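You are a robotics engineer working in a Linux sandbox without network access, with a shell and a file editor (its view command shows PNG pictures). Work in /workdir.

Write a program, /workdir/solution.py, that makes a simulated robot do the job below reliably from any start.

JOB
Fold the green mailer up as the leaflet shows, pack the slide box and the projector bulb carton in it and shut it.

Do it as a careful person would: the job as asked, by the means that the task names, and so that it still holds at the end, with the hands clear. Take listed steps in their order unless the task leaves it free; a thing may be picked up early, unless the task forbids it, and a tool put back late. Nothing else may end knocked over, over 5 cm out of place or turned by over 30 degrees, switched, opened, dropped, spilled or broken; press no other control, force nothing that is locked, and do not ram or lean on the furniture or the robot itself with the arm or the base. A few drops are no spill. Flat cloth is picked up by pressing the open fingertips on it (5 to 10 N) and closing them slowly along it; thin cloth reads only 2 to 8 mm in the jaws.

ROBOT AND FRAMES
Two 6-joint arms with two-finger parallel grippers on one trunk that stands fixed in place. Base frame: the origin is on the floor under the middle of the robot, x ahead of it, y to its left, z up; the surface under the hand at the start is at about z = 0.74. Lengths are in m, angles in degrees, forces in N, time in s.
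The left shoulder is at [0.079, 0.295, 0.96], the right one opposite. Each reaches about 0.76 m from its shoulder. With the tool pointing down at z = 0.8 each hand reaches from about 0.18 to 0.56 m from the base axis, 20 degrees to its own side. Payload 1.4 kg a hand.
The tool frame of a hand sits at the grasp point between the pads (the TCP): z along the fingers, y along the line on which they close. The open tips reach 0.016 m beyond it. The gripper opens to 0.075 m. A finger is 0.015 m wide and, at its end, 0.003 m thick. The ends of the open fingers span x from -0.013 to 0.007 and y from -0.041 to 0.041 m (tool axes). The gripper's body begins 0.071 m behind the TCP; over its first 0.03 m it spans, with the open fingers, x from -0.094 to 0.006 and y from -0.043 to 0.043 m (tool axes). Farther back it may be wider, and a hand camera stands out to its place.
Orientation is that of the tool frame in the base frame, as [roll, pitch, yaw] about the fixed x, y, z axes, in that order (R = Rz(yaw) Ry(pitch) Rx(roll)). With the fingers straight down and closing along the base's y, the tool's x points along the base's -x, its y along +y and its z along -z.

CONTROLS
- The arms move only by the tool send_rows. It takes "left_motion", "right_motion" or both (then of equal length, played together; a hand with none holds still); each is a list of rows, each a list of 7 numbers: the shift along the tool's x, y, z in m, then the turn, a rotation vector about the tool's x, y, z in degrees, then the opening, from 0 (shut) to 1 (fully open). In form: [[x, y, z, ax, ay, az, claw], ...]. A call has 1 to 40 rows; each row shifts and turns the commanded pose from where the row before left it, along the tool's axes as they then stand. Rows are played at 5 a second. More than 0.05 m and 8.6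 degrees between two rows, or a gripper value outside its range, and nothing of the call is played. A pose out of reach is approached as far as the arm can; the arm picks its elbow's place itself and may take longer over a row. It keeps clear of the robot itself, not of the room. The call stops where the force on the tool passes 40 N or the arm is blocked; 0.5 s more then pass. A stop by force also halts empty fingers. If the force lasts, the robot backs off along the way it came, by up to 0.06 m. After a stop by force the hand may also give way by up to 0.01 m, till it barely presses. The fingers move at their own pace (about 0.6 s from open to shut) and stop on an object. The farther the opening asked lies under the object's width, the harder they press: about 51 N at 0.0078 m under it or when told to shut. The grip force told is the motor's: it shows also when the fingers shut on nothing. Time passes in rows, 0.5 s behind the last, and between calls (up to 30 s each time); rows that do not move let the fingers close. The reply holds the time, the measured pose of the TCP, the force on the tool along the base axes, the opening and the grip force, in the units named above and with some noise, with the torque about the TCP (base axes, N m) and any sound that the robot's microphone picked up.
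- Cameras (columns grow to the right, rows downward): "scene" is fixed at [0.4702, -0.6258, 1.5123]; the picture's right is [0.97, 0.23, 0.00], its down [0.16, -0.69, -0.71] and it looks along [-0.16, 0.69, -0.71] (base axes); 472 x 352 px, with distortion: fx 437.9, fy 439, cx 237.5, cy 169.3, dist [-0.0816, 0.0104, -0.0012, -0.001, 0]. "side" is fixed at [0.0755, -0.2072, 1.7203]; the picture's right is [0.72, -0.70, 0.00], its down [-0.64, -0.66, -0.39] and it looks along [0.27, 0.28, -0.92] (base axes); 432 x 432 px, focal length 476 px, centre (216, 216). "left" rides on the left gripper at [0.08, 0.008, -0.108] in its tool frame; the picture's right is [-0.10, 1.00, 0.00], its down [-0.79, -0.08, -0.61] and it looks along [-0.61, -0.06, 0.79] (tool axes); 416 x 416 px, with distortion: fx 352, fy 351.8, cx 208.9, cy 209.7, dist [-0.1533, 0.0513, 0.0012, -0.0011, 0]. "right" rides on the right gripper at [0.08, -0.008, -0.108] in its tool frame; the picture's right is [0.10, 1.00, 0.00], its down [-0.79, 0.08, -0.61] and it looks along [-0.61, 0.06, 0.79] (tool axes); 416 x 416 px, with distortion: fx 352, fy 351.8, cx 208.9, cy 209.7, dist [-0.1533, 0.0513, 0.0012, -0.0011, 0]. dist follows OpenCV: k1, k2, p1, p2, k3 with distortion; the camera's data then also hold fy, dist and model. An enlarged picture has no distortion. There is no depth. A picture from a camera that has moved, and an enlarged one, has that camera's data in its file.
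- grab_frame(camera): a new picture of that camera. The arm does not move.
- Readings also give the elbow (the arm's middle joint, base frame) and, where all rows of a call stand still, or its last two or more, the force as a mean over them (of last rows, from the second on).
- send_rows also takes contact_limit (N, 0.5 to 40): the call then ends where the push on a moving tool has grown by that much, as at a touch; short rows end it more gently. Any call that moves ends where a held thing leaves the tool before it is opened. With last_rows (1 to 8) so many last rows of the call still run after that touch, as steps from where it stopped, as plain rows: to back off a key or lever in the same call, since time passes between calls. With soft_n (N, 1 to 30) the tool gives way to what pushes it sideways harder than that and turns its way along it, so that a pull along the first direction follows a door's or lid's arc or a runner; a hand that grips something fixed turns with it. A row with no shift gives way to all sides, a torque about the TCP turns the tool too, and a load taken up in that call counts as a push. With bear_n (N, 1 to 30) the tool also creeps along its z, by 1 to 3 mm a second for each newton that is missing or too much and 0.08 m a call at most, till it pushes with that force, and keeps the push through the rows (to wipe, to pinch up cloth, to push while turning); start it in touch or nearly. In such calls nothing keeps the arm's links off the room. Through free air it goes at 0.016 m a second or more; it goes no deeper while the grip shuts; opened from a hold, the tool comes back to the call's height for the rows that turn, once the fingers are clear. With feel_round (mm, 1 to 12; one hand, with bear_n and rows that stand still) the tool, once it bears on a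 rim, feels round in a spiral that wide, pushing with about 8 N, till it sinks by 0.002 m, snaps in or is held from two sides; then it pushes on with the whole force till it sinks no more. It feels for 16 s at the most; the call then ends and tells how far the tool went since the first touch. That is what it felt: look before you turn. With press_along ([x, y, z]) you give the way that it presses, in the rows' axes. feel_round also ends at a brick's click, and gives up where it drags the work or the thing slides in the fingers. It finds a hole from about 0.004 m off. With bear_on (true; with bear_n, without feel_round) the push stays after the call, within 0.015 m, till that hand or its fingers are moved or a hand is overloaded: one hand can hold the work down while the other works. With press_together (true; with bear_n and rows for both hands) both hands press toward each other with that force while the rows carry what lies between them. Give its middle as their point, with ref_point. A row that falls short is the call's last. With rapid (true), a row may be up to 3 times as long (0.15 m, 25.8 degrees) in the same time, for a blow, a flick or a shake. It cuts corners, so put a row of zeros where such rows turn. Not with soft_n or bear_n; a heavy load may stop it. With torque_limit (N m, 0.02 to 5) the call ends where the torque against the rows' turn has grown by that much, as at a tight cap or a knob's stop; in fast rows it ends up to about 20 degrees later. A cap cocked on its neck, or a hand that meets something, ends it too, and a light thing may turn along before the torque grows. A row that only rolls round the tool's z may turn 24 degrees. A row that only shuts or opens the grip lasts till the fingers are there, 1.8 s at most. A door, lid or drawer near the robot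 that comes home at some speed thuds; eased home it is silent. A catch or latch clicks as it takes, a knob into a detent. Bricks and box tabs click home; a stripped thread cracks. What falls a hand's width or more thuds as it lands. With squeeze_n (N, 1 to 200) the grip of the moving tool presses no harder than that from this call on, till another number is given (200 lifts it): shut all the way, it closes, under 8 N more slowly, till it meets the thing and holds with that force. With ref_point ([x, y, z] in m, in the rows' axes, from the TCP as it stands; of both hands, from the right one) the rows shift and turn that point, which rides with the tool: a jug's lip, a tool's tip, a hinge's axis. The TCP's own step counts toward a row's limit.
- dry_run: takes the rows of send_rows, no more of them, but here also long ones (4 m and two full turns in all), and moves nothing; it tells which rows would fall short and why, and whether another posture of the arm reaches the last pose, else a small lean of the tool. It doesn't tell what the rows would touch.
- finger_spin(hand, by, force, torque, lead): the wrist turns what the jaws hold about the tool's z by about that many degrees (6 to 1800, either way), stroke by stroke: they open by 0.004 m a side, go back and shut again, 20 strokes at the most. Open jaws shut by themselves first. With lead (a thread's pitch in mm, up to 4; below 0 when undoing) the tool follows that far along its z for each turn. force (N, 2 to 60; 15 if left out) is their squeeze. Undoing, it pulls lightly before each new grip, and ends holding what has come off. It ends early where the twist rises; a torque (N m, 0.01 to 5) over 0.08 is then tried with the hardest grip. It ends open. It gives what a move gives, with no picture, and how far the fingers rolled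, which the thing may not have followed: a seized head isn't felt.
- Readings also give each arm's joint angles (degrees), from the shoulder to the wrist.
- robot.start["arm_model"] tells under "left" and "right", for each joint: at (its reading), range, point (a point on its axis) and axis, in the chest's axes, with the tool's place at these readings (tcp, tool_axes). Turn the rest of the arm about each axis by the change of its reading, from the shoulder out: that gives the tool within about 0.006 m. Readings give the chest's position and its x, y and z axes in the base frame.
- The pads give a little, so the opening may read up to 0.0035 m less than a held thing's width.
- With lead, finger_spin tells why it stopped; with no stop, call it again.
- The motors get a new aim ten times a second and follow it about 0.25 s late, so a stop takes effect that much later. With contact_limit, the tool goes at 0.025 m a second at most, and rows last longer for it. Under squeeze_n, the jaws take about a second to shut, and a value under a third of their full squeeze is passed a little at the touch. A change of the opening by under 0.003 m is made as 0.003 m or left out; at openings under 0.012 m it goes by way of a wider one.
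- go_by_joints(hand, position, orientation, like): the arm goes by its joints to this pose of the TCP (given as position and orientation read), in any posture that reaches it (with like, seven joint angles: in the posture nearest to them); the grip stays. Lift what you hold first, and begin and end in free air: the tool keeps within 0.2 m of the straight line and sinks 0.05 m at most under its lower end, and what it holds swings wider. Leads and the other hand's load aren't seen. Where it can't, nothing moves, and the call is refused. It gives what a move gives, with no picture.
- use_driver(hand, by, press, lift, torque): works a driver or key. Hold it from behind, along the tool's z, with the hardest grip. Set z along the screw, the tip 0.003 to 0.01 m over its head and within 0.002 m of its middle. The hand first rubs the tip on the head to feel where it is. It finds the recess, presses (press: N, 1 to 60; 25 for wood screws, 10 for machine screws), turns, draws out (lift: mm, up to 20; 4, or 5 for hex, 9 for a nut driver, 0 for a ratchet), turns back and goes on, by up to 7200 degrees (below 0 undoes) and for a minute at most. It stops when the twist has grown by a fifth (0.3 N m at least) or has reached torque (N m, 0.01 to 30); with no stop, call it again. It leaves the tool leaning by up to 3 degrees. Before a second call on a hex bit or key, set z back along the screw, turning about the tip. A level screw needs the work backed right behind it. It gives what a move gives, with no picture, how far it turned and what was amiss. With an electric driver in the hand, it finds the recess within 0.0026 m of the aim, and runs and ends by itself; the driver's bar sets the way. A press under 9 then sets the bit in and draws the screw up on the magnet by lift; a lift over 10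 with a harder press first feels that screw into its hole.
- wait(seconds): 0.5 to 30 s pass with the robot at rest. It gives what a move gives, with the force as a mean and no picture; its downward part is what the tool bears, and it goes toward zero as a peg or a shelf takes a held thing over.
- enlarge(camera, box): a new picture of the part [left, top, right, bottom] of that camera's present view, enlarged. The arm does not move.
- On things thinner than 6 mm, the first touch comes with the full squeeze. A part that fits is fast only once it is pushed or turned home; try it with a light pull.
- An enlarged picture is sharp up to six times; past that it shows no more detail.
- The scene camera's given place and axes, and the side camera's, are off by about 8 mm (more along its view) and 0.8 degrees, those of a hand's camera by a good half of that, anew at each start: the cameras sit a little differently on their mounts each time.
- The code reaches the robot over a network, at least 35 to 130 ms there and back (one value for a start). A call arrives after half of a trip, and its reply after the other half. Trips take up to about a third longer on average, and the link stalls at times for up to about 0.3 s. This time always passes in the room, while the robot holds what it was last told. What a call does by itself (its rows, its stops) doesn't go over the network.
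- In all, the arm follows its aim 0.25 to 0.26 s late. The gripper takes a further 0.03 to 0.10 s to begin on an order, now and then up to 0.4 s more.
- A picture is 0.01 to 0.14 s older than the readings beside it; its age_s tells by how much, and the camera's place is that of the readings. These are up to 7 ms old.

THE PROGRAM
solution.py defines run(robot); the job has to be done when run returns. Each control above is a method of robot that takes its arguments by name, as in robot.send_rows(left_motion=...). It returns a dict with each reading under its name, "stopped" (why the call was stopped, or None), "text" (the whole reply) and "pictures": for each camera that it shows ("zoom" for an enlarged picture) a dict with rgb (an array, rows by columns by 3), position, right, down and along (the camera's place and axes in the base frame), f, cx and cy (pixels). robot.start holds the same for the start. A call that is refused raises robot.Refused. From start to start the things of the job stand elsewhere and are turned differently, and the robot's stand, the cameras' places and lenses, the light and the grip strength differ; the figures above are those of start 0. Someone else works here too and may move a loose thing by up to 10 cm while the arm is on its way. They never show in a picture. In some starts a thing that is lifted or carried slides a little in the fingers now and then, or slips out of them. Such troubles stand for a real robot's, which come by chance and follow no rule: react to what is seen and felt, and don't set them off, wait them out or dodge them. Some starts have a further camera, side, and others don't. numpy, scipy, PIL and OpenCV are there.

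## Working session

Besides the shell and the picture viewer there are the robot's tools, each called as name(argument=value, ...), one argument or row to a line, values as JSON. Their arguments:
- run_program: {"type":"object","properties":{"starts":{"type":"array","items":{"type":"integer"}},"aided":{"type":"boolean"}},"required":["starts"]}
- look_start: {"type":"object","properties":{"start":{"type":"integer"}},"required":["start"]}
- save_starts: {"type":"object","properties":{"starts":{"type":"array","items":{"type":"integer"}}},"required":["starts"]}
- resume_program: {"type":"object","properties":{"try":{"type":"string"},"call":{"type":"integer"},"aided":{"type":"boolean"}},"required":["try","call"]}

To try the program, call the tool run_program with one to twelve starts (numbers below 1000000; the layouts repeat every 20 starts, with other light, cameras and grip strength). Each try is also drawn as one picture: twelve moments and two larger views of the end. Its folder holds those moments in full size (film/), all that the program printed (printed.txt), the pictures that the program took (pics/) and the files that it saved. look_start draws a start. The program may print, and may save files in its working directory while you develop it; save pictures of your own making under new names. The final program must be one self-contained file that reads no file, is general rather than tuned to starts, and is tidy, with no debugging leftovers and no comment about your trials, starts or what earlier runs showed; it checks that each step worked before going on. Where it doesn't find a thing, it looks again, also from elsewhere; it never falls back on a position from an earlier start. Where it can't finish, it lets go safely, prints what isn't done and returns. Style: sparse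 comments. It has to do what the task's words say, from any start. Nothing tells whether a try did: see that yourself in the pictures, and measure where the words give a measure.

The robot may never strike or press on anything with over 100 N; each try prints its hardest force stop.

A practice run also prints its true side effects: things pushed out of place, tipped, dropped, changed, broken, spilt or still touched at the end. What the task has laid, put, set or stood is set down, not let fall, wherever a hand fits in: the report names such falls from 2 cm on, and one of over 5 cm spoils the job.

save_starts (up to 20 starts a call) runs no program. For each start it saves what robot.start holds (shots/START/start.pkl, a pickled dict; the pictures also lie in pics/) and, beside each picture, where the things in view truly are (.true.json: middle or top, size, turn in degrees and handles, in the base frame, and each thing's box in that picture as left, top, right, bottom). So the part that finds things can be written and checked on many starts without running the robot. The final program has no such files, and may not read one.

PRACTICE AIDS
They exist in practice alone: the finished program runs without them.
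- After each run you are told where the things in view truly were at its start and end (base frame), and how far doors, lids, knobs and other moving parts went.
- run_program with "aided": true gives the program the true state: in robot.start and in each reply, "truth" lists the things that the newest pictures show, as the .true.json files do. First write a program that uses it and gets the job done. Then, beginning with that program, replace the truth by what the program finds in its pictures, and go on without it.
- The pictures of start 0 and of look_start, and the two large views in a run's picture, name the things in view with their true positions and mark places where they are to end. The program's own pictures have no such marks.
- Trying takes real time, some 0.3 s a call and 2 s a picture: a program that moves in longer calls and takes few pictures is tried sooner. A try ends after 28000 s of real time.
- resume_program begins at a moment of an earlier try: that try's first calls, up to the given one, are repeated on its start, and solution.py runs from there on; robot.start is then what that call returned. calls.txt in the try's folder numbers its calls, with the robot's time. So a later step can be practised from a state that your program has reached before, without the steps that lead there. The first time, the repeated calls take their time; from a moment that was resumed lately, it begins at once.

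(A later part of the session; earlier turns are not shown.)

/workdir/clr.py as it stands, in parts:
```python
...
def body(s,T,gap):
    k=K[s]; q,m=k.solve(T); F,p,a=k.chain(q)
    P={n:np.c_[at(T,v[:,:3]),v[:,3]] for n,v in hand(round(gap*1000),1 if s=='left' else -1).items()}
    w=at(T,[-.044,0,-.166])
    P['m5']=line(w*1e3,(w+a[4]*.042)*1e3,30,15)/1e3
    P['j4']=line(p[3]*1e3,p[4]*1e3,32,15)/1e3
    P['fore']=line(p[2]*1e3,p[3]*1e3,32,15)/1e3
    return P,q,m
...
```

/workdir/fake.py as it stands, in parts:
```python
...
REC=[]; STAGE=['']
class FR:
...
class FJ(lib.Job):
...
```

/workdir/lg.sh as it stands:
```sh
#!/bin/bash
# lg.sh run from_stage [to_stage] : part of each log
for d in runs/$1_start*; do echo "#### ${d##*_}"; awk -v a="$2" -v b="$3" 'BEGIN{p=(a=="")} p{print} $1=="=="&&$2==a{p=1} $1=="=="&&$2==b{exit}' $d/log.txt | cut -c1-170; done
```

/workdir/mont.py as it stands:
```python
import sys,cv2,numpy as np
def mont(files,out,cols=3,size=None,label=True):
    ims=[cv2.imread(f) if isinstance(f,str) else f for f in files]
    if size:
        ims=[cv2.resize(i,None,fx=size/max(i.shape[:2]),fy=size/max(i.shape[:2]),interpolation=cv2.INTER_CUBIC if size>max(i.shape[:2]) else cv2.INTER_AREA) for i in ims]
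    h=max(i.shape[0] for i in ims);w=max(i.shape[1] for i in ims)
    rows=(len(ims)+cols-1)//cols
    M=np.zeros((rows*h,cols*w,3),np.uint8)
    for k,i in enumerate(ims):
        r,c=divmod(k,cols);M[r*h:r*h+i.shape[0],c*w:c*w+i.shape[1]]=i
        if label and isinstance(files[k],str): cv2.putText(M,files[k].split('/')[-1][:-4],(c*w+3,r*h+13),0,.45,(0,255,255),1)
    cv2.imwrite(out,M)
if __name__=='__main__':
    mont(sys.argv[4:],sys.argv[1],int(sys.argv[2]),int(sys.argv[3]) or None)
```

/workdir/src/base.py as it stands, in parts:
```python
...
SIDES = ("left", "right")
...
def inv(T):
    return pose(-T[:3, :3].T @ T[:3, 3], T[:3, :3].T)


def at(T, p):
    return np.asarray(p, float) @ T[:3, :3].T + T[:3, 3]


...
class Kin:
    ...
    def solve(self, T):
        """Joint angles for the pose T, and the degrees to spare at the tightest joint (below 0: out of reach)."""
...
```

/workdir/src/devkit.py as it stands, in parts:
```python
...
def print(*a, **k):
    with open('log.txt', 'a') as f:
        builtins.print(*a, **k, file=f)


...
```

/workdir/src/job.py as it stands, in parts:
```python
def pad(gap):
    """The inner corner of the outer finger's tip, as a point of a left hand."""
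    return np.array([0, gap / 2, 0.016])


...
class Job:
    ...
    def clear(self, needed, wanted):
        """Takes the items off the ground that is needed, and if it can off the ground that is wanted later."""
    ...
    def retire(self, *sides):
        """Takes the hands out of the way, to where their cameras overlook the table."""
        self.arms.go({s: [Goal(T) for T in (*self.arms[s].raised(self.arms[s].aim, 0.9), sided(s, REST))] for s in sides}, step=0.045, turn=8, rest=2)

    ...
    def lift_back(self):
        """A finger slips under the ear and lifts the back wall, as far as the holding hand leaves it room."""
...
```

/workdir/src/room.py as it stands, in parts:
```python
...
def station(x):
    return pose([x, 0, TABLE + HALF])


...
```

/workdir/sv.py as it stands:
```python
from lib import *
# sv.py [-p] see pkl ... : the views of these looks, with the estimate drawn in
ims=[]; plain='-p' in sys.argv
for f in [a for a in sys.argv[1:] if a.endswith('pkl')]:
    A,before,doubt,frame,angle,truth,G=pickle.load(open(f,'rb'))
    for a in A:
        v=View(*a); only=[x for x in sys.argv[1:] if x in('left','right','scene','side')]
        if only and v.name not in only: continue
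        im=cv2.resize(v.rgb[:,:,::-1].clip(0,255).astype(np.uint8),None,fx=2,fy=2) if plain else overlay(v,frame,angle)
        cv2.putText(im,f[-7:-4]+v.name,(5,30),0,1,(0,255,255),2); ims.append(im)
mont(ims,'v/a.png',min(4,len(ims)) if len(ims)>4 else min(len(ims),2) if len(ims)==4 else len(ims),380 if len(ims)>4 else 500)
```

```bash
cd /workdir; for n in 6 11 19; do echo "#### $n"; cut -c1-200 runs/124_start$n/log.txt | tail -45; done; ls runs/124_start6
```

```text
#### 6
 @133 slide [270 -0] 0 E[-2 1 -0]  tu=-4?
 @136 item slide 0.85 [470 282 740] [-1 -0 1 -1]
picked l [200 281 9] e [-0 1 -3] g53.8 
put l [200 300 9] e [-5 1 -2] g53.8 
 @144 item slide 1.00 [464 301 740] [1 -0 1 -0]
== square 145 t=179
 @151 pry_back [271 1] 0 E[-1 2 -0]  
pry1 l [77 108 2] e [2 -1 -1] g67.1 
pry2 l [68 108 26] e [-6 -5 -9] g45.4 
 @160 pry_back [273 1] -0   ba=1 Lbaea=3
edge 3
pry1 l [77 110 2] e [6 -3 -0] g60.0 
pry2 l [68 110 26] e [-1 -5 -9] g44.5 
 @169 pry_back [274 0] -1   ba=1 Lbaea=6
edge 6
wedged l [96 79 32] e [-1 1 -2] g59.5 
raised l [59 61 77] e [5 4 -11] g59.9 
 @184 lift_back [274 1] -1   ba=0
 @191 pry_back [275 1] -1   
pry1 l [77 106 2] e [5 -2 -0] g69.0 
pry2 l [67 106 26] e [2 -6 -5] g57.4 
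 @200 pry_back [273 1] -0   ba=12 Lbaea=9
edge 16
STOP stopped in row 9 (left hand): the force on the tool passed its limit at 40 N (the readings are from after the stop); the commanded pose is now the measured one
RETRY a move ended early: stopped in row 9 (left hand): the force on the tool passed its limit at 40 N (the readings are from after the stop); the commanded pose is now the measured one
drift [2 1 0 -0 0 -0]
 @219 attempt [272 5] -1 E[-2 1 0]  ba=12? tu=-1?
edge 15
wedged l [96 79 32] e [-1 -2 2] g61.2 
raised l [59 61 77] e [1 3 -5] g61.4 
  rescan
 @237 lift_back [281 99] 13 E[7 -6 -3] s0.1 fr=-3? ba=49/18 Rwi=-4?
== raise_back 238 t=352
pinched l [72 106 27] e [-1 -1 -2] g0.0 
  rescan
 @249 step [271 103] 17 E[2 3 2] s0.2 fr=8? ba=61/16 li=12/0 Lfrea=12? Lto=3? Lin=5? Rwi=-3/0
RETRY the left hand cannot reach [0.269 0.222 0.783] ([ -15.   68. -176. -110.   57.  102.])
 @263 attempt [266 97] 16 E[-2 -0 -1]  fr=-0? ba=14? Lfrea=-0? Lto=0 Lin=1 Rin=5?
~1 ~2 ~2 ~3 ~4 ~5 ~6 ~7 ~8 ~9 ~10 ~11 ~12 ~13 ~15 RETRY the left hand cannot reach [0.368 0.295 0.785] ([-25.  67.  85.  89.  55.  94.])
~1  @276 attempt [266 99] 16 E[-2 1 -1]  ba=14?
~1 ~2 ~3 ~3 ~4 ~5 ~6 ~7 ~8 ~9 ~10 ~11 ~12 ~13 ~15 RETRY the left hand cannot reach [0.367 0.297 0.785] ([-25.  67.  85.  89.  55.  94.])
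~1  @289 attempt [265 99] 16 E[-2 1 -1]  ba=14?
TROUBLE the back does not stay folded
end l [100 305 219] e [-0 -2 -0] g23.9 
end r [-126 -504 219] e [28 2 -29] g74.7 
#### 11
survey [12, 11] 27 chi 0.54 0.89 [-0 -1 -0] [1 0 0 -1 2 2] [-1 0 -1 1 -1 -4]
== survey 62 t=77
 @67 item slide 1.00 [517 192 740] [-1 0 1 1]
 @72 item bulb  1.00 [586 -205 740] [-2 -0 1 -0]
 @75 item bulb  0.92 [585 -205 740] [-2 -0 1 1]
picked r [180 -210 11] e [-2 -0 -1] g38.9 
put r [156 230 11] e [-2 -1 -0] g38.9 
 @83 item bulb  0.41 [400 194 740] [-2 0 1 0]
 @87 item bulb  0.42 [400 194 740] [-2 0 1 -0]
 @93 item bulb  0.39 [400 194 740] [-2 0 1 0]
 @95 item bulb  0.03 [302 60 740] [-138 95 1 69]
 @103 item bulb  1.00 [400 194 740] [-2 0 1 0]
 @106 square [340 -78] 22   
lag [-3 7][-1 -4 7] [-13 0][3 -2 7]
lag [-2 2][1 -4 6] [-5 -5][4 -1 8]
lag [-2 -0][0 -5 6] [-2 -6][3 0 6]
 @120 slide [299 14] -2   
lag [4 -11][-1 4 10] [6 -12][-4 3 11]
lag [2 -4][0 5 11] [-1 -4][-2 4 10]
 @132 slide [308 -0] 0   
 @135 item slide 0.93 [518 193 740] [0 0 1 -1]
picked l [211 192 9] e [-2 1 -2] g53.6 
put l [163 300 9] e [-6 0 -2] g53.6 
 @143 item slide 1.00 [465 298 740] [-0 -1 1 0]
RETRY there is no place for the bulb carton
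 @153 attempt [308 -1] 0   
 @155 item bulb  1.00 [400 194 740] [-2 0 1 0]
RETRY there is no place for the bulb carton
~1 ~4 ~2  @165 attempt [308 -1] 0   
 @167 item bulb  1.00 [400 194 740] [-2 0 1 0]
RETRY there is no place for the bulb carton
~1 ~4 ~2  @177 attempt [308 -1] 0   
 @179 item bulb  1.00 [400 194 740] [-2 0 1 0]
RETRY there is no place for the bulb carton
~1 ~4 ~2  @189 attempt [308 -1] 0   
 @191 item bulb  1.00 [400 194 740] [-2 0 1 0]
TROUBLE the bulb carton stays in the way
end l [-27 421 219] e [0 2 -1] g74.5 
end r [-29 -419 219] e [0 2 -1] g32.0 
#### 19
 @472 item bulb  0.00 [450 -272 740] [-277 -41 -21 90]
 @475 item bulb  0.00 [420 17 740] [11 -6 -21 -2]
 @480 item bulb  0.54 [420 15 740] [10 -6 -21 1]
 @481 item bulb  0.09 [112 384 740] [373 309 -21 -35]
 @489 item bulb  0.76 [414 -16 740] [-22 -1 -21 -0]
 @492 item bulb  0.40 [433 -6 740] [-11 -17 -22 90]
 @499 item bulb  0.60 [413 19 740] [14 3 -22 1]
 @503 item bulb  0.14 [426 -5 740] [5 36 -21 14]
 @508 item bulb  0.43 [451 -13 740] [3 10 -21 -89]
 @514 item bulb  0.55 [478 5 740] [27 -13 -21 3]
 @522 item bulb  0.83 [460 -42 740] [-23 -6 -21 -3]
 @525 item bulb  0.43 [483 -31 740] [-8 -19 -22 -90]
 @532 item bulb  0.59 [469 -6 740] [12 1 -22 0]
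 @536 item bulb  0.60 [469 -8 740] [11 2 -22 0]
picked r [56 -11 9] e [1 3 13] g39.4 
put r [6 -0 34] e [-7 -4 -8] g39.4 
  rescan
 @552 stow [407 1] -2 E[7 163 -2] s0.1 Rto=90/85 Rin=90/95
 @554 item bulb  0.86 [402 -20 762] [-8 8 22 -1]
== pack 555 t=807
pinched r [-52 -48 44] e [-2 -0 -1] g0.0 
  rescan
 @565 pinch_front [403 -140] -0 E[4 25 -2] s0.2 
  rescan
 @573 carry [378 -11] -1 E[-17 155 -3] s0.1 Rwi=10?
== place 576 t=830
  rescan
 @586 pinch_lid [377 -111] 8 E[9 6 -1]  li=-17/-2 Lwi=-7/1 Rwi=10/-2
over 12 l [49 5 211] e [-26 -2 -6] g0.0 
over 46 l [24 5 201] e [-17 -1 -8] g0.0 
over 80 l [9 5 178] e [-0 -4 1] g0.0 
over 102 l [7 5 161] e [4 9 -13] g0.0 
 @597 overfold [402 -123] 20  s0.5 li=-24/-2 tu=118/-0 Lwi=-17/1 Rwi=10/-1
== tuck 598 t=863
over 31 l [36 109 105] e [-10 -3 -0] g0.0 
over 82 l [14 82 105] e [3 -8 7] g0.0 
over 134 l [20 48 105] e [16 5 -4] g0.0 
over 175 l [44 33 105] e [17 10 -0] g0.0 
  rescan
 @613 overfold [510 -135] 62 E[-6 -1 -22] s0.1 li=-30/1 tu=124/-0 Lwi=72/0 Rwi=11/-1
over 31 l [36 109 105] e [-4 -4 3] g0.0 
over 82 l [14 82 105] e [9 -9 11] g0.0 
~1 ~6 ~5 ~10 ~7 ~15 ~7 ~14 TROUBLE the left hand cannot reach [ 0.463 -0.091  0.853] ([ 52.  41. 115. -34. 126. 118.])
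end l [14 82 105] e [9 -9 11] g0.0 
end r [29 106 125] e [-17 10 -36] g0.0 
calls.txt
cp_raise_back.pkl
cp_square.pkl
cp_survey.pkl
film
film.png
item_067_sl.pkl
item_073_bu.pkl
item_076_sl.pkl
item_084_sl.pkl
item_087_bu.pkl
item_095_bu.pkl
item_136_sl.pkl
item_144_sl.pkl
log.txt
pics
printed.txt
see_097.pkl
see_109.pkl
see_121.pkl
see_133.pkl
see_151.pkl
see_160.pkl
see_169.pkl
see_184.pkl
see_191.pkl
see_200.pkl
see_219.pkl
see_237.pkl
see_249.pkl
see_263.pkl
see_276.pkl
see_289.pkl
solution.py
```

```bash
cd /workdir; cut -c1-170 runs/124_start19/log.txt | awk '/== seat_left/{p=1} p{print}' | head -40; grep -n "moved\|someone\|slid\|slip" -i runs/124_start{6,19}/printed.txt | head; awk -F' ' 'NR>=215 && NR<=240' runs/124_start6/calls.txt | cut -c1-150
```

```text
== seat_left 440 t=676
 @444 item slide 0.90 [468 298 740] [2 -1 1 1]
picked l [52 295 8] e [1 -0 -2] g53.4 
put l [6 -0 13] e [-1 -2 -2] g53.4 
 @456 stow [413 4] -1   
 @457 item slide 0.90 [415 5 743] [2 1 0 1]
 @460 item bulb  0.99 [450 -272 740] [-0 0 1 -0]
picked r [41 -276 8] e [-2 -1 -3] g39.0 
put r [6 0 32] e [-4 -2 -4] g39.0 
 @472 stow [413 4] -1 E[-0 2 0]  
 @472 item bulb  0.00 [417 4 762] [-1 -3 0 0]
 @472 item bulb  0.00 [450 -272 740] [-277 -41 -21 90]
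 @475 item bulb  0.00 [420 17 740] [11 -6 -21 -2]
 @480 item bulb  0.54 [420 15 740] [10 -6 -21 1]
 @481 item bulb  0.09 [112 384 740] [373 309 -21 -35]
 @489 item bulb  0.76 [414 -16 740] [-22 -1 -21 -0]
 @492 item bulb  0.40 [433 -6 740] [-11 -17 -22 90]
 @499 item bulb  0.60 [413 19 740] [14 3 -22 1]
 @503 item bulb  0.14 [426 -5 740] [5 36 -21 14]
 @508 item bulb  0.43 [451 -13 740] [3 10 -21 -89]
 @514 item bulb  0.55 [478 5 740] [27 -13 -21 3]
 @522 item bulb  0.83 [460 -42 740] [-23 -6 -21 -3]
 @525 item bulb  0.43 [483 -31 740] [-8 -19 -22 -90]
 @532 item bulb  0.59 [469 -6 740] [12 1 -22 0]
 @536 item bulb  0.60 [469 -8 740] [11 2 -22 0]
picked r [56 -11 9] e [1 3 13] g39.4 
put r [6 -0 34] e [-7 -4 -8] g39.4 
  rescan
 @552 stow [407 1] -2 E[7 163 -2] s0.1 Rto=90/85 Rin=90/95
 @554 item bulb  0.86 [402 -20 762] [-8 8 22 -1]
== pack 555 t=807
pinched r [-52 -48 44] e [-2 -0 -1] g0.0 
  rescan
 @565 pinch_front [403 -140] -0 E[4 25 -2] s0.2 
  rescan
 @573 carry [378 -11] -1 E[-17 155 -3] s0.1 Rwi=10?
== place 576 t=830
  rescan
 @586 pinch_lid [377 -111] 8 E[9 6 -1]  li=-17/-2 Lwi=-7/1 Rwi=10/-2
over 12 l [49 5 211] e [-26 -2 -6] g0.0 
215 310.2 s send_rows
216 310.3 s enlarge
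217 310.4 s grab_frame
218 310.5 s grab_frame
219 310.7 s enlarge
220 318.5 s send_rows
221 322.9 s send_rows
222 324.1 s send_rows
223 325.7 s send_rows
224 328.7 s send_rows
225 331.1 s send_rows
226 339.7 s wait
227 342.1 s send_rows
228 343.7 s send_rows
229 345.5 s send_rows
230 345.6 s enlarge
231 345.7 s grab_frame
232 345.8 s grab_frame
233 345.9 s enlarge
234 347.3 s grab_frame
235 347.4 s grab_frame
236 347.5 s grab_frame
237 347.6 s grab_frame
238 352.4 s wait
239 353.4 s send_rows
240 358.8 s send_rows
```

View /workdir/runs/124_start19/film.png

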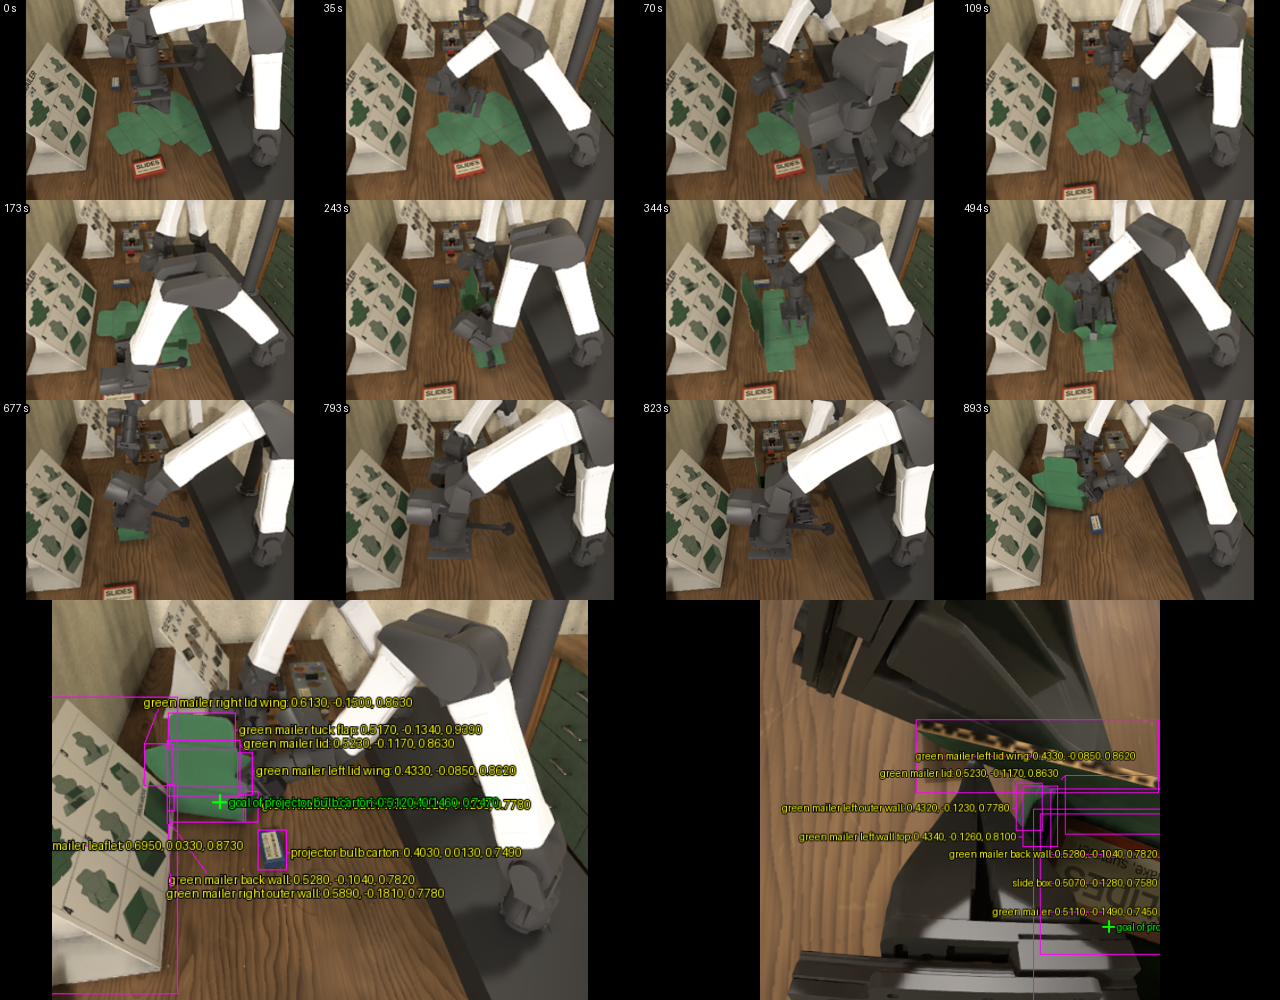

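```bash
cd /workdir; cat runs/124_start6/printed.txt | head -20; python3 sv.py -p runs/124_start6/see_219.pkl runs/124_start6/see_237.pkl; ls runs/124_start6/film
```

```text
00_0s.png
01_20s.png
02_43s.png
03_66s.png
04_89s.png
05_116s.png
06_157s.png
07_196s.png
08_247s.png
09_310s.png
10_366s.png
11_434s.png
```

View /workdir/v/a.png

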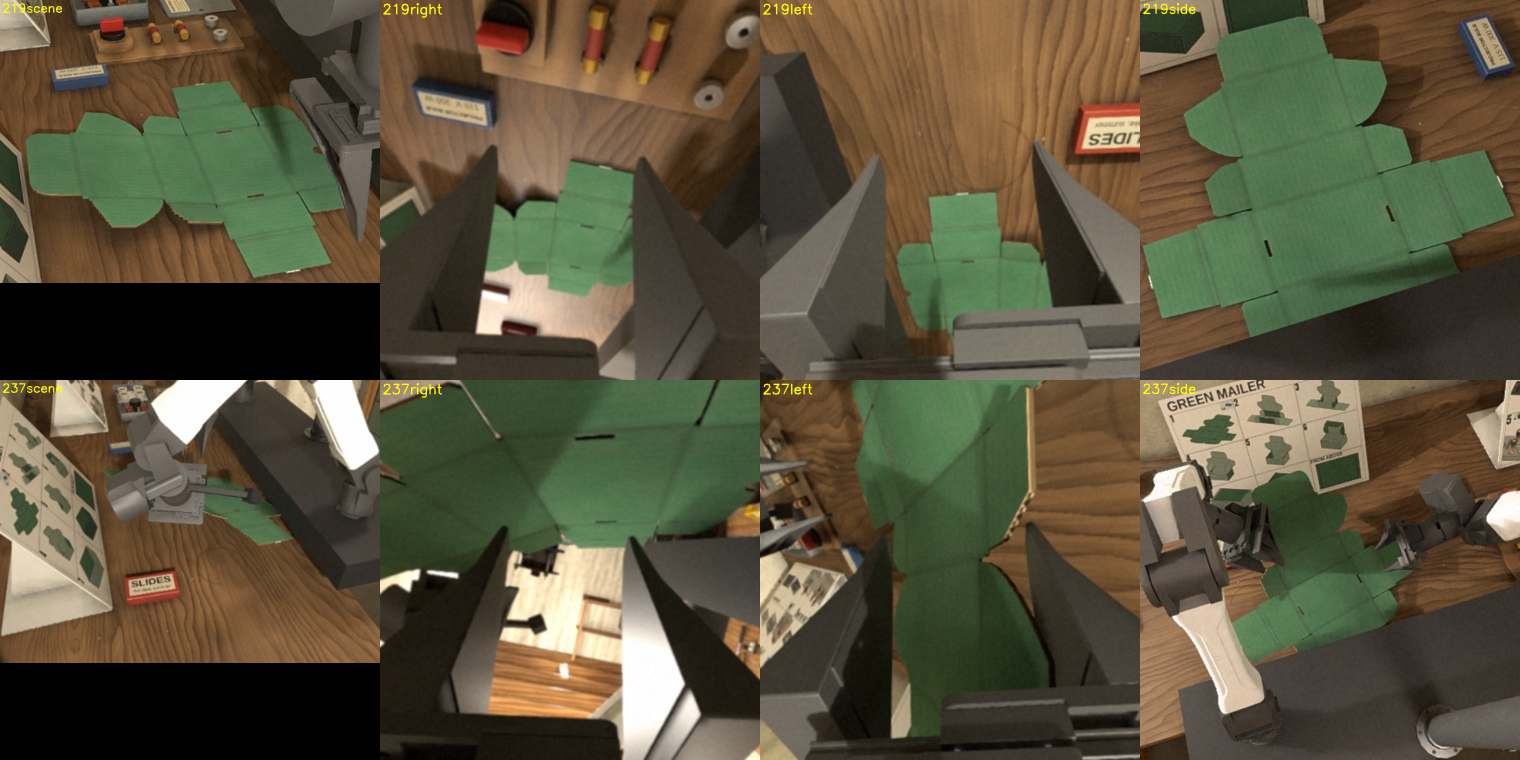

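```bash
cd /workdir; for r in 122 124; do ./lg.sh $r square raise_back | grep -v "^lag\|item" | cut -c1-110; done | head -150; sed -n 160,216p runs/124_start6/calls.txt | awk '{printf "%s:%s:%s ", $1,$2,substr($4,1,4)}'
```

```text
#### start0
 @133 step [284 2] 1   
pry1 l [77 109 2] e [1 -2 -0] g67.6 
pry2 l [66 109 28] e [-7 -1 -10] g45.6 
 @141 step [286 2] 0   ba=1 Lbaea=4
pry1 l [77 110 2] e [4 -2 0] g63.8 [2 -0 22]
pry2 l [66 110 28] e [-1 0 -9] g44.1 
 @150 step [286 2] 0   ba=5 Lbaea=8
pry1 l [77 107 2] e [4 -2 0] g68.8 
pry2 l [65 107 28] e [2 -1 -4] g57.4 
 @159 step [284 2] 1   ba=17
 @174 slide [300 -1] -0   
== pry_back 175 t=224
raised l [-2 64 58] e [6 4 6] g60.0 
 @189 step [294 3] 5   ba=50 Lbaea=11
== raise_back 190 t=260
#### start17
 @128 step [278 3] 0 E[-0 2 0]  
pry1 l [78 109 2] e [4 -3 -1] g68.9 
pry2 l [67 109 27] e [-8 -6 -11] g43.5 
 @137 step [280 3] -0   ba=1
pry1 l [77 110 2] e [4 -3 -1] g64.6 
pry2 l [66 110 27] e [-6 -6 -11] g43.8 
 @146 step [281 3] -1   ba=1 Lbaea=7
pry1 l [77 107 2] e [2 -3 -2] g70.4 
pry2 l [66 107 27] e [-1 -7 -5] g57.1 
 @155 step [279 2] 0   ba=13
 @169 slide [304 -1] -1   
== pry_back 170 t=222
raised l [-2 64 58] e [10 3 5] g60.5 
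 @184 step [300 3] 2   ba=52 tu=3? Lbaea=9
== raise_back 185 t=257
#### start19
 @118 step [272 7] -1   
pry1 l [77 109 2] e [4 -4 -1] g67.9 
STOP stopped in row 9 (left hand): the force on the tool passed its limit at 40 N (the readings are from after
 @127 step [277 8] -2   ba=10
pry1 l [76 110 2] e [5 -4 -2] g43.7 [2 -3 24]
pry2 l [66 110 27] e [-2 -7 -11] g44.9 
 @136 step [271 6] -0   ba=6
pry1 l [77 107 2] e [9 -5 -2] g44.1 
pry2 l [67 107 26] e [-3 -6 -10] g44.9 
 @145 step [263 3] 3   ba=6
pry1 l [77 112 2] e [9 -3 -1] g43.7 
pry2 l [68 112 24] e [-2 -5 -10] g44.9 
 @154 step [256 1] 5   ba=6
pry1 l [77 109 2] e [7 -4 -1] g46.4 
pry2 l [69 109 24] e [-2 -5 -9] g45.6 
 @163 step [250 -1] 8   ba=5
pry1 l [77 110 2] e [6 -3 -1] g43.7 [2 -0 23]
pry2 l [69 110 24] e [-0 -5 -9] g44.9 
 @172 step [245 -4] 10   ba=5
pry1 l [77 107 2] e [9 -3 -2] g44.1 
pry2 l [69 107 24] e [2 -5 -10] g43.3 
 @181 step [238 -7] 13   ba=5 Lfrea=3?
TROUBLE the back does not stay folded
end l [81 105 54] e [2 0 -5] g48.8 
end r [10 -142 2] e [0 1 2] g0.0 
#### start2
 @127 step [308 2] 2   
pry1 l [77 109 2] e [2 -3 -0] g66.4 
pry2 l [66 109 28] e [-6 -3 -9] g46.0 
 @136 step [309 2] 1   ba=1
pry1 l [77 110 2] e [3 -2 -0] g64.4 [1 0 22]
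pry2 l [66 110 28] e [-5 -2 -10] g43.6 
 @145 step [311 1] 1   ba=1 Lbaea=5
pry1 l [77 107 2] e [3 -2 -0] g68.0 [1 -0 23]
pry2 l [66 107 28] e [-0 -3 -10] g44.2 
 @154 step [310 1] 1   ba=10
pry1 l [76 112 2] e [4 -2 -0] g67.8 [1 -2 23]
pry2 l [64 112 28] e [3 -3 -5] g57.2 
 @163 step [310 1] 1   ba=21
== pry_back 164 t=217
raised l [-2 64 58] e [12 6 1] g59.6 
 @178 step [306 6] 5   ba=50 Lbaea=8
== raise_back 179 t=254
#### start6
 @129 step [269 -7] -0 E[-2 1 -0]  
pry1 l [77 109 2] e [2 -3 -1] g69.0 [1 -0 22]
pry2 l [68 109 25] e [-8 -5 -9] g45.4 
 @138 step [271 -6] -1 E[-1 2 0]  ba=1
pry1 l [77 110 2] e [3 -3 -1] g67.4 
pry2 l [68 110 26] e [-7 -5 -9] g44.5 
 @147 step [272 -6] -1   ba=1 Lbaea=7
pry1 l [77 107 2] e [4 -4 -1] g68.4 
pry2 l [68 107 26] e [-6 -5 -10] g44.3 
 @156 step [274 -6] -1 E[-0 2 0]  ba=1
pry1 l [77 112 2] e [4 -3 -1] g62.1 [2 -0 22]
pry2 l [67 112 26] e [-5 -6 -9] g46.0 
 @165 step [275 -6] -2   ba=1
pry1 l [77 109 2] e [5 -4 -1] g67.1 [1 -0 23]
pry2 l [67 109 26] e [-6 -5 -9] g45.2 
 @174 step [276 -6] -2   ba=1 Lbaea=10
pry1 l [77 110 2] e [4 -5 -1] g67.1 
pry2 l [67 110 27] e [-7 -6 -10] g44.6 
 @183 step [277 -5] -2   ba=1
pry1 l [77 107 2] e [5 -4 -0] g67.3 [3 -1 22]
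pry2 l [67 107 27] e [-6 -7 -10] g44.3 
 @192 step [278 -6] -3   ba=1
TROUBLE the back does not stay folded
end l [65 108 57] e [-0 0 -0] g50.2 
end r [8 -151 2] e [-0 2 1] g0.0 
#### start7
 @125 step [270 1] -0   
pry1 l [77 109 2] e [4 -3 -1] g67.4 
pry2 l [68 109 26] e [-7 -4 -10] g43.9 
 @134 step [272 1] -1   ba=0
pry1 l [77 110 2] e [4 -2 -1] g63.6 
pry2 l [68 110 26] e [-5 -5 -10] g43.9 
 @143 step [273 1] -2   ba=1
pry1 l [77 107 2] e [3 -2 -1] g69.2 
pry2 l [68 107 26] e [0 -5 -5] g57.0 
 @152 step [271 1] -1   ba=13 Lfrea=3?
 @167 slide [303 -1] -1   tu=-3?
== pry_back 168 t=221
raised l [-2 64 58] e [11 6 5] g60.4 
 @182 step [299 5] 3   ba=51 tu=2? Lbaea=4
== raise_back 183 t=256
#### start11
#### start12
 @115 pry_back [308 0] -0   
pry1 l [77 108 2] e [3 -4 -1] g70.8 
pry2 l [66 108 28] e [-9 -7 -10] g46.4 
 @124 pry_back [309 -1] -1   ba=0 Lbaea=1
edge 1
pry1 l [77 110 2] e [3 -3 -1] g67.2 
pry2 l [66 110 28] e [-6 -7 -10] g46.2 
 @133 pry_back [311 -1] -1   ba=0 Lbaea=3
edge 3
pry1 l [77 106 2] e [4 -5 -1] g69.4 
pry2 l [66 106 28] e [1 -9 -6] g57.1 
 @142 pry_back [309 -1] -1   ba=14 Lbaea=4
edge 14
wedged l [96 79 32] e [-4 -2 -1] g59.1 
raised l [-2 64 58] e [11 5 3] g59.7 
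 @157 lift_back [305 4] 3   ba=52
== raise_back 158 t=231
#### start13
 @126 pry_back [305 3] 0 E[1 2 -0]  
pry1 l [77 108 2] e [3 -3 -0] g67.0 
pry2 l [66 108 28] e [-5 -2 -9] g46.1 
 @135 pry_back [307 3] -0   ba=1 Lbaea=4
edge 4
wedged l [96 79 32] e [20 18 -3] g58.9 
raised l [-2 64 58] e [-33 4 -10] g58.6 
 @149 lift_back [316 -0] -7   ba=0
 @156 pry_back [317 -0] -7   
pry1 l [77 110 2] e [2 -1 -0] g69.0 
pry2 l [66 110 28] e [1 0 -6] g52.8 
 @165 pry_back [313 -1] -5   ba=10 Lbaea=10
160:201.8:enla 161:205.1:send 162:207.3:send 163:214.4:send 164:218.0:send 165:219.8:send 166:219.9:enla 167:220.0:grab 168:220.1:grab 169:220.2:enla 170:227.0:send 171:228.4:send 172:230.2:send 173:231.4:send 174:232.7:send 175:235.7:send 176:238.2:send 177:246.7:wait 178:249.3:send 179:250.9:send 180:252.7:send 181:252.8:enla 182:252.9:grab 183:253.1:grab 184:253.2:enla 185:256.4:send 186:257.6:send 187:258.6:send 188:258.7:enla 189:258.9:grab 190:259.0:grab 191:259.1:enla 192:262.2:send 193:264.4:send 194:271.6:send 195:275.2:send 196:277.5:send 197:277.6:enla 198:277.7:grab 199:277.8:grab 200:277.9:enla 201:284.5:send 202:285.9:send 203:287.7:send 204:288.9:send 205:290.4:send 206:292.7:send 207:293.9:send 208:295.5:send 209:297.0:send 210:298.0:wait 211:302.6:send 212:304.0:send 213:305.6:send 214:307.0:send 215:310.2:send 216:310.3:enla 
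```

```bash
cd /workdir; cat lib.py | head -40; cat clr.py; cat > q6.py <<'E'
import fake
from fake import *
for home in (.273,.305):
    REC.clear(); JOB=fake.JOB=FJ(FR()); JOB.frame=station(home); JOB.retire(*SIDES); JOB.angle['back']=12; STAGE[0]='raise_back'; REC.clear()
    JOB.lift_back()
    print(home)
    L=[r for r in REC if r[1]=='left']
    for r in L[22:52]:
        q=JOB.arms['left'].solve(r[2])[0]
        P=np.vstack(list(clr.body('left',r[2],r[3])[0].values()))
        print((1000*at(inv(r[4])@r[2],pad(.06))).round(), q.round(), 'low %.0f'%(1000*((P[:,2]-P[:,3]).min()-.74)))
E
python3 q6.py
```

```text
import sys,pickle,glob,json,os,time
for f in ('base','model','arms','tools','room','sight','eyes'): exec(open(f'/workdir/src/{f}.py').read())
from mont import mont
np.set_printoptions(precision=2,suppress=True,linewidth=200)
def overlay(v,frame,angle,reach=.003):
    im=np.clip(v.rgb*(0.55+.45*v.free[...,None]),0,255).astype(np.uint8)[:,:,::-1].copy(); im=cv2.resize(im,None,fx=2,fy=2)
    poses=stacked(frame,angle)
    for T,(n,p) in zip(poses,PANELS.items()):
        o=np.pad(p[3],((0,0),(0,1))); o[:,2]=HALF*np.sign((v.T[:3,3]-T[:3,3])@T[:3,2])
        for a,b in zip(o,np.roll(o,-1,0)):
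            uv=v.project(at(T,np.linspace(a,b,max(2,int(np.linalg.norm(b-a)/.004)))))
            for q in uv: cv2.circle(im,tuple(np.clip(2*q+.5,-50,2000).round().astype(int).tolist()),1,(0,0,255),-1)
    return im
def truth_of(s):
    T={}
    for f in glob.glob(f'/workdir/shots/{s}/pics/*.true.json'):
        t=json.load(open(f)); t=t if isinstance(t,list) else t['things']; T.update({x['name']:x for x in t})
    return T
def frame_of(T):
    m=T['green mailer']; return pose([*m['centre'][:2],.7415],rot(Z,(m['yaw']+180)%180-90))
FLAT=dict.fromkeys(CREASES,0.)
def err(D): return np.r_[D[:3,3]*1000,turn_of(D[:3,:3])]
import pickle
for f in ('base','model','arms'): exec(open(f'/workdir/src/{f}.py').read())
from scipy.spatial.distance import cdist
st=pickle.load(open('/workdir/shots/18/start.pkl','rb'))
K={s:Kin(st['arm_model'][s],np.array(st['chest position'])) for s in SIDES}
def line(a,b,r,step=8):
    a,b=np.array(a,float),np.array(b,float); n=max(2,int(np.linalg.norm(b-a)/step)+1)
    return np.c_[np.linspace(a,b,n),np.full(n,r)]
import functools
@functools.lru_cache(None)
def hand(gap,sign):
    P={}; f=[]; t0=[]
    for z,x0 in ((15,-5),(10,-11),(4,-17),(-3,-24),(-11,-32),(-20,-41),(-30,-52),(-40,-66),(-52,-96)):
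        r=(2.5+.28*(16-z))/2
        for s in (1,-1): (t0 if z>5 else f).append(line([6-r,s*(gap/2+r),z],[x0+r,s*(gap/2+r),z],r))
    P['tip']=np.vstack(t0); P['finger']=np.vstack(f)
    w=max(44,gap/2+27)
    P['rail']=np.vstack([line([-91,y,z],[-1,y,z],7,10) for y in np.linspace(-37,37,7) for z in (-67,-81)]+[line([-91,s*(w-5),-65],[-1,s*(w-5),-65],5,10) for s in (1,-1)])
    P['box']=line([-85,-5,-97],[-85,5,-97],12)
    P['cyl']=line([-44,0,-100],[-44,0,-170],29,15)
    P['cam']=np.vstack([line([-15,0,-122],[80,8*sign,-122],6),line([88,8*sign,-121],[88,8*sign,-121],18)])
    return {k:v/1000 for k,v in P.items()}
def body(s,T,gap):
    k=K[s]; q,m=k.solve(T); F,p,a=k.chain(q)
    P={n:np.c_[at(T,v[:,:3]),v[:,3]] for n,v in hand(round(gap*1000),1 if s=='left' else -1).items()}
    w=at(T,[-.044,0,-.166])
    P['m5']=line(w*1e3,(w+a[4]*.042)*1e3,30,15)/1e3
    P['j4']=line(p[3]*1e3,p[4]*1e3,32,15)/1e3
    P['fore']=line(p[2]*1e3,p[3]*1e3,32,15)/1e3
    return P,q,m
def poly_d(Q,O):
    A,B=O,np.roll(O,-1,0); E=B-A; D=Q[:,None]-A
    t=np.clip((D*E).sum(2)/(E*E).sum(1),0,1); d=np.linalg.norm(D-t[...,None]*E,axis=2).min(1)
    c=((A[:,1]>Q[:,1:])!=(B[:,1]>Q[:,1:]))&(Q[:,:1]<A[:,0]+(Q[:,1:]-A[:,1])*E[:,0]/np.where(E[:,1]==0,1e-12,E[:,1]))
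    return np.where(c.sum(1)%2,0,d)
def dists(P,frame,ang):
    out={}; names=list(P); S=np.vstack([P[n] for n in names]); idx=np.cumsum([0]+[len(P[n]) for n in names[:-1]])
    def put(k,d):
        for n,v in zip(names,np.minimum.reduceat(d-S[:,3],idx)): out[n,k]=v*1000
    for k,T in panel_poses(frame,ang).items():
        if abs(T[2,2]-1)<1e-6 and T[2,3]<.742: continue
        Q=at(inv(T),S[:,:3]); put(k,np.hypot(poly_d(Q[:,:2],PANELS[k][3]),Q[:,2])-HALF)
    put('table',S[:,2]-.743)
    d=np.maximum(np.array([-1,-1,.80])-S[:,:3],S[:,:3]-[.16,1,.89]); put('plate',np.linalg.norm(np.maximum(d,0),axis=1)+np.minimum(d.max(1),0))
    return out
def report(tag,frame,ang,hands,below=12,skip=('tip',)):
    B={}; s=tag
    for side,(T,gap) in hands.items():
        P,q,m=body(side,T,gap); B[side]=P; d=dists(P,frame,ang)
        s+=f" | {side[0]} q{q.round().astype(int).tolist()} sp{m:.0f} "+" ".join(f"{a}/{b.replace('left ','L').replace('right ','R')}:{v:.0f}" for (a,b),v in sorted(d.items(),key=lambda kv:kv[1]) if v<below and a not in skip)
    if len(B)==2:
        d={(i,j):(cdist(a[:,:3],b[:,:3])-a[:,3:]-b[:,3]).min()*1000 for i,a in B['left'].items() for j,b in B['right'].items()}
        k=min(d,key=d.get); s+=f" | LR {k[0]}/{k[1]}:{d[k]:.0f}"
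    print(s)
0.273Traceback (most recent call last):
  File "/workdir/q6.py", line 11, in <module>
    print((1000*at(inv(r[4])@r[2],pad(.06))).round(), q.round(), 'low %.0f'%(1000*((P[:,2]-P[:,3]).min()-.74)))
                                  ^^^
NameError: name 'pad' is not defined
```

```bash
cd /workdir; sed -i 's/pad(.06)/lib.pad(.06)/' q6.py; python3 q6.py | awk 'NR<=32 || NR%3==0'
```

```text
0.273
[ 95. 148.  19.] [ -2.  45. 120.   7.  21.   9.] low 18
[ 95. 146.  13.] [ -1.  46. 120.   5.  21.  10.] low 12
[ 95. 144.   7.] [ -1.  47. 120.   3.  21.  11.] low 6
[ 95. 142.   1.] [ -1.  48. 120.   1.  21.  12.] low 0
[ 95. 140.   1.] [ -0.  48. 121.  -0.  21.  12.] low 0
[ 95. 132.   1.] [  1.  48. 122.  -4.  22.  16.] low 0
[ 95. 125.   1.] [  2.  48. 123.  -8.  22.  19.] low 0
[ 95. 118.   1.] [  3.  48. 123. -12.  23.  22.] low 0
[ 95. 110.   1.] [  5.  48. 124. -15.  23.  25.] low 0
[ 95. 103.   2.] [  6.  48. 125. -18.  23.  28.] low 1
[95. 97.  3.] [  7.  47. 125. -21.  24.  30.] low 2
[95. 90.  4.] [  8.  47. 126. -23.  25.  33.] low 3
[95. 88. 12.] [  8.  47. 126. -26.  23.  35.] low 11
[95. 86. 20.] [  7.  48. 128. -34.  19.  40.] low 16
[102.  66.  23.] [  9.  55. 127. -60.  17.  58.] low 11
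[98. 66. 29.] [  9.  54. 129. -60.  17.  58.] low 17
[94. 66. 35.] [  9.  52. 130. -60.  17.  59.] low 22
[90. 66. 40.] [ 10.  50. 133. -61.  17.  53.] low 28
[84. 66. 44.] [ 10.  47. 136. -62.  18.  47.] low 33
[79. 66. 48.] [ 11.  45. 139. -64.  18.  40.] low 37
[72. 66. 51.] [ 11.  43. 143. -66.  19.  34.] low 34
[77. 66. 48.] [ 11.  45. 140. -65.  18.  39.] low 37
[82. 66. 45.] [ 10.  47. 137. -63.  18.  44.] low 33
[87. 66. 41.] [ 10.  49. 135. -62.  17.  50.] low 29
[91. 66. 38.] [ 10.  51. 132. -61.  17.  55.] low 26
[96. 66. 32.] [  9.  53. 130. -60.  17.  58.] low 20
[101.  66.  25.] [  9.  55. 128. -60.  17.  58.] low 13
[101.  94.  25.] [  5.  52. 128. -46.  13.  47.] low 13
[101. 122.  25.] [ -0.  50. 124. -23.  10.  29.] low 13
[101. 150.  25.] [ -5.  52. 115.  12.   9.   1.] low 13
0.305
[ 95. 148.  19.] [ -2.  48. 111.  12.  21.   9.] low 18
[ 95. 142.   1.] [ -1.  51. 111.   6.  21.  12.] low 0
[ 95. 125.   1.] [  2.  51. 114.  -2.  22.  19.] low 0
[ 95. 103.   2.] [  5.  51. 116. -11.  23.  27.] low 1
[95. 88. 12.] [  7.  50. 118. -19.  22.  33.] low 11
[98. 66. 30.] [  8.  55. 121. -52.  16.  57.] low 17
[88. 66. 41.] [  9.  51. 126. -53.  17.  50.] low 29
[79. 66. 47.] [ 10.  47. 131. -56.  17.  39.] low 37
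[69. 66. 52.] [ 11.  42. 135. -54.  18.  26.] low 32
[58. 66. 55.] [ 12.  37. 137. -42.  18.   6.] low 23
```

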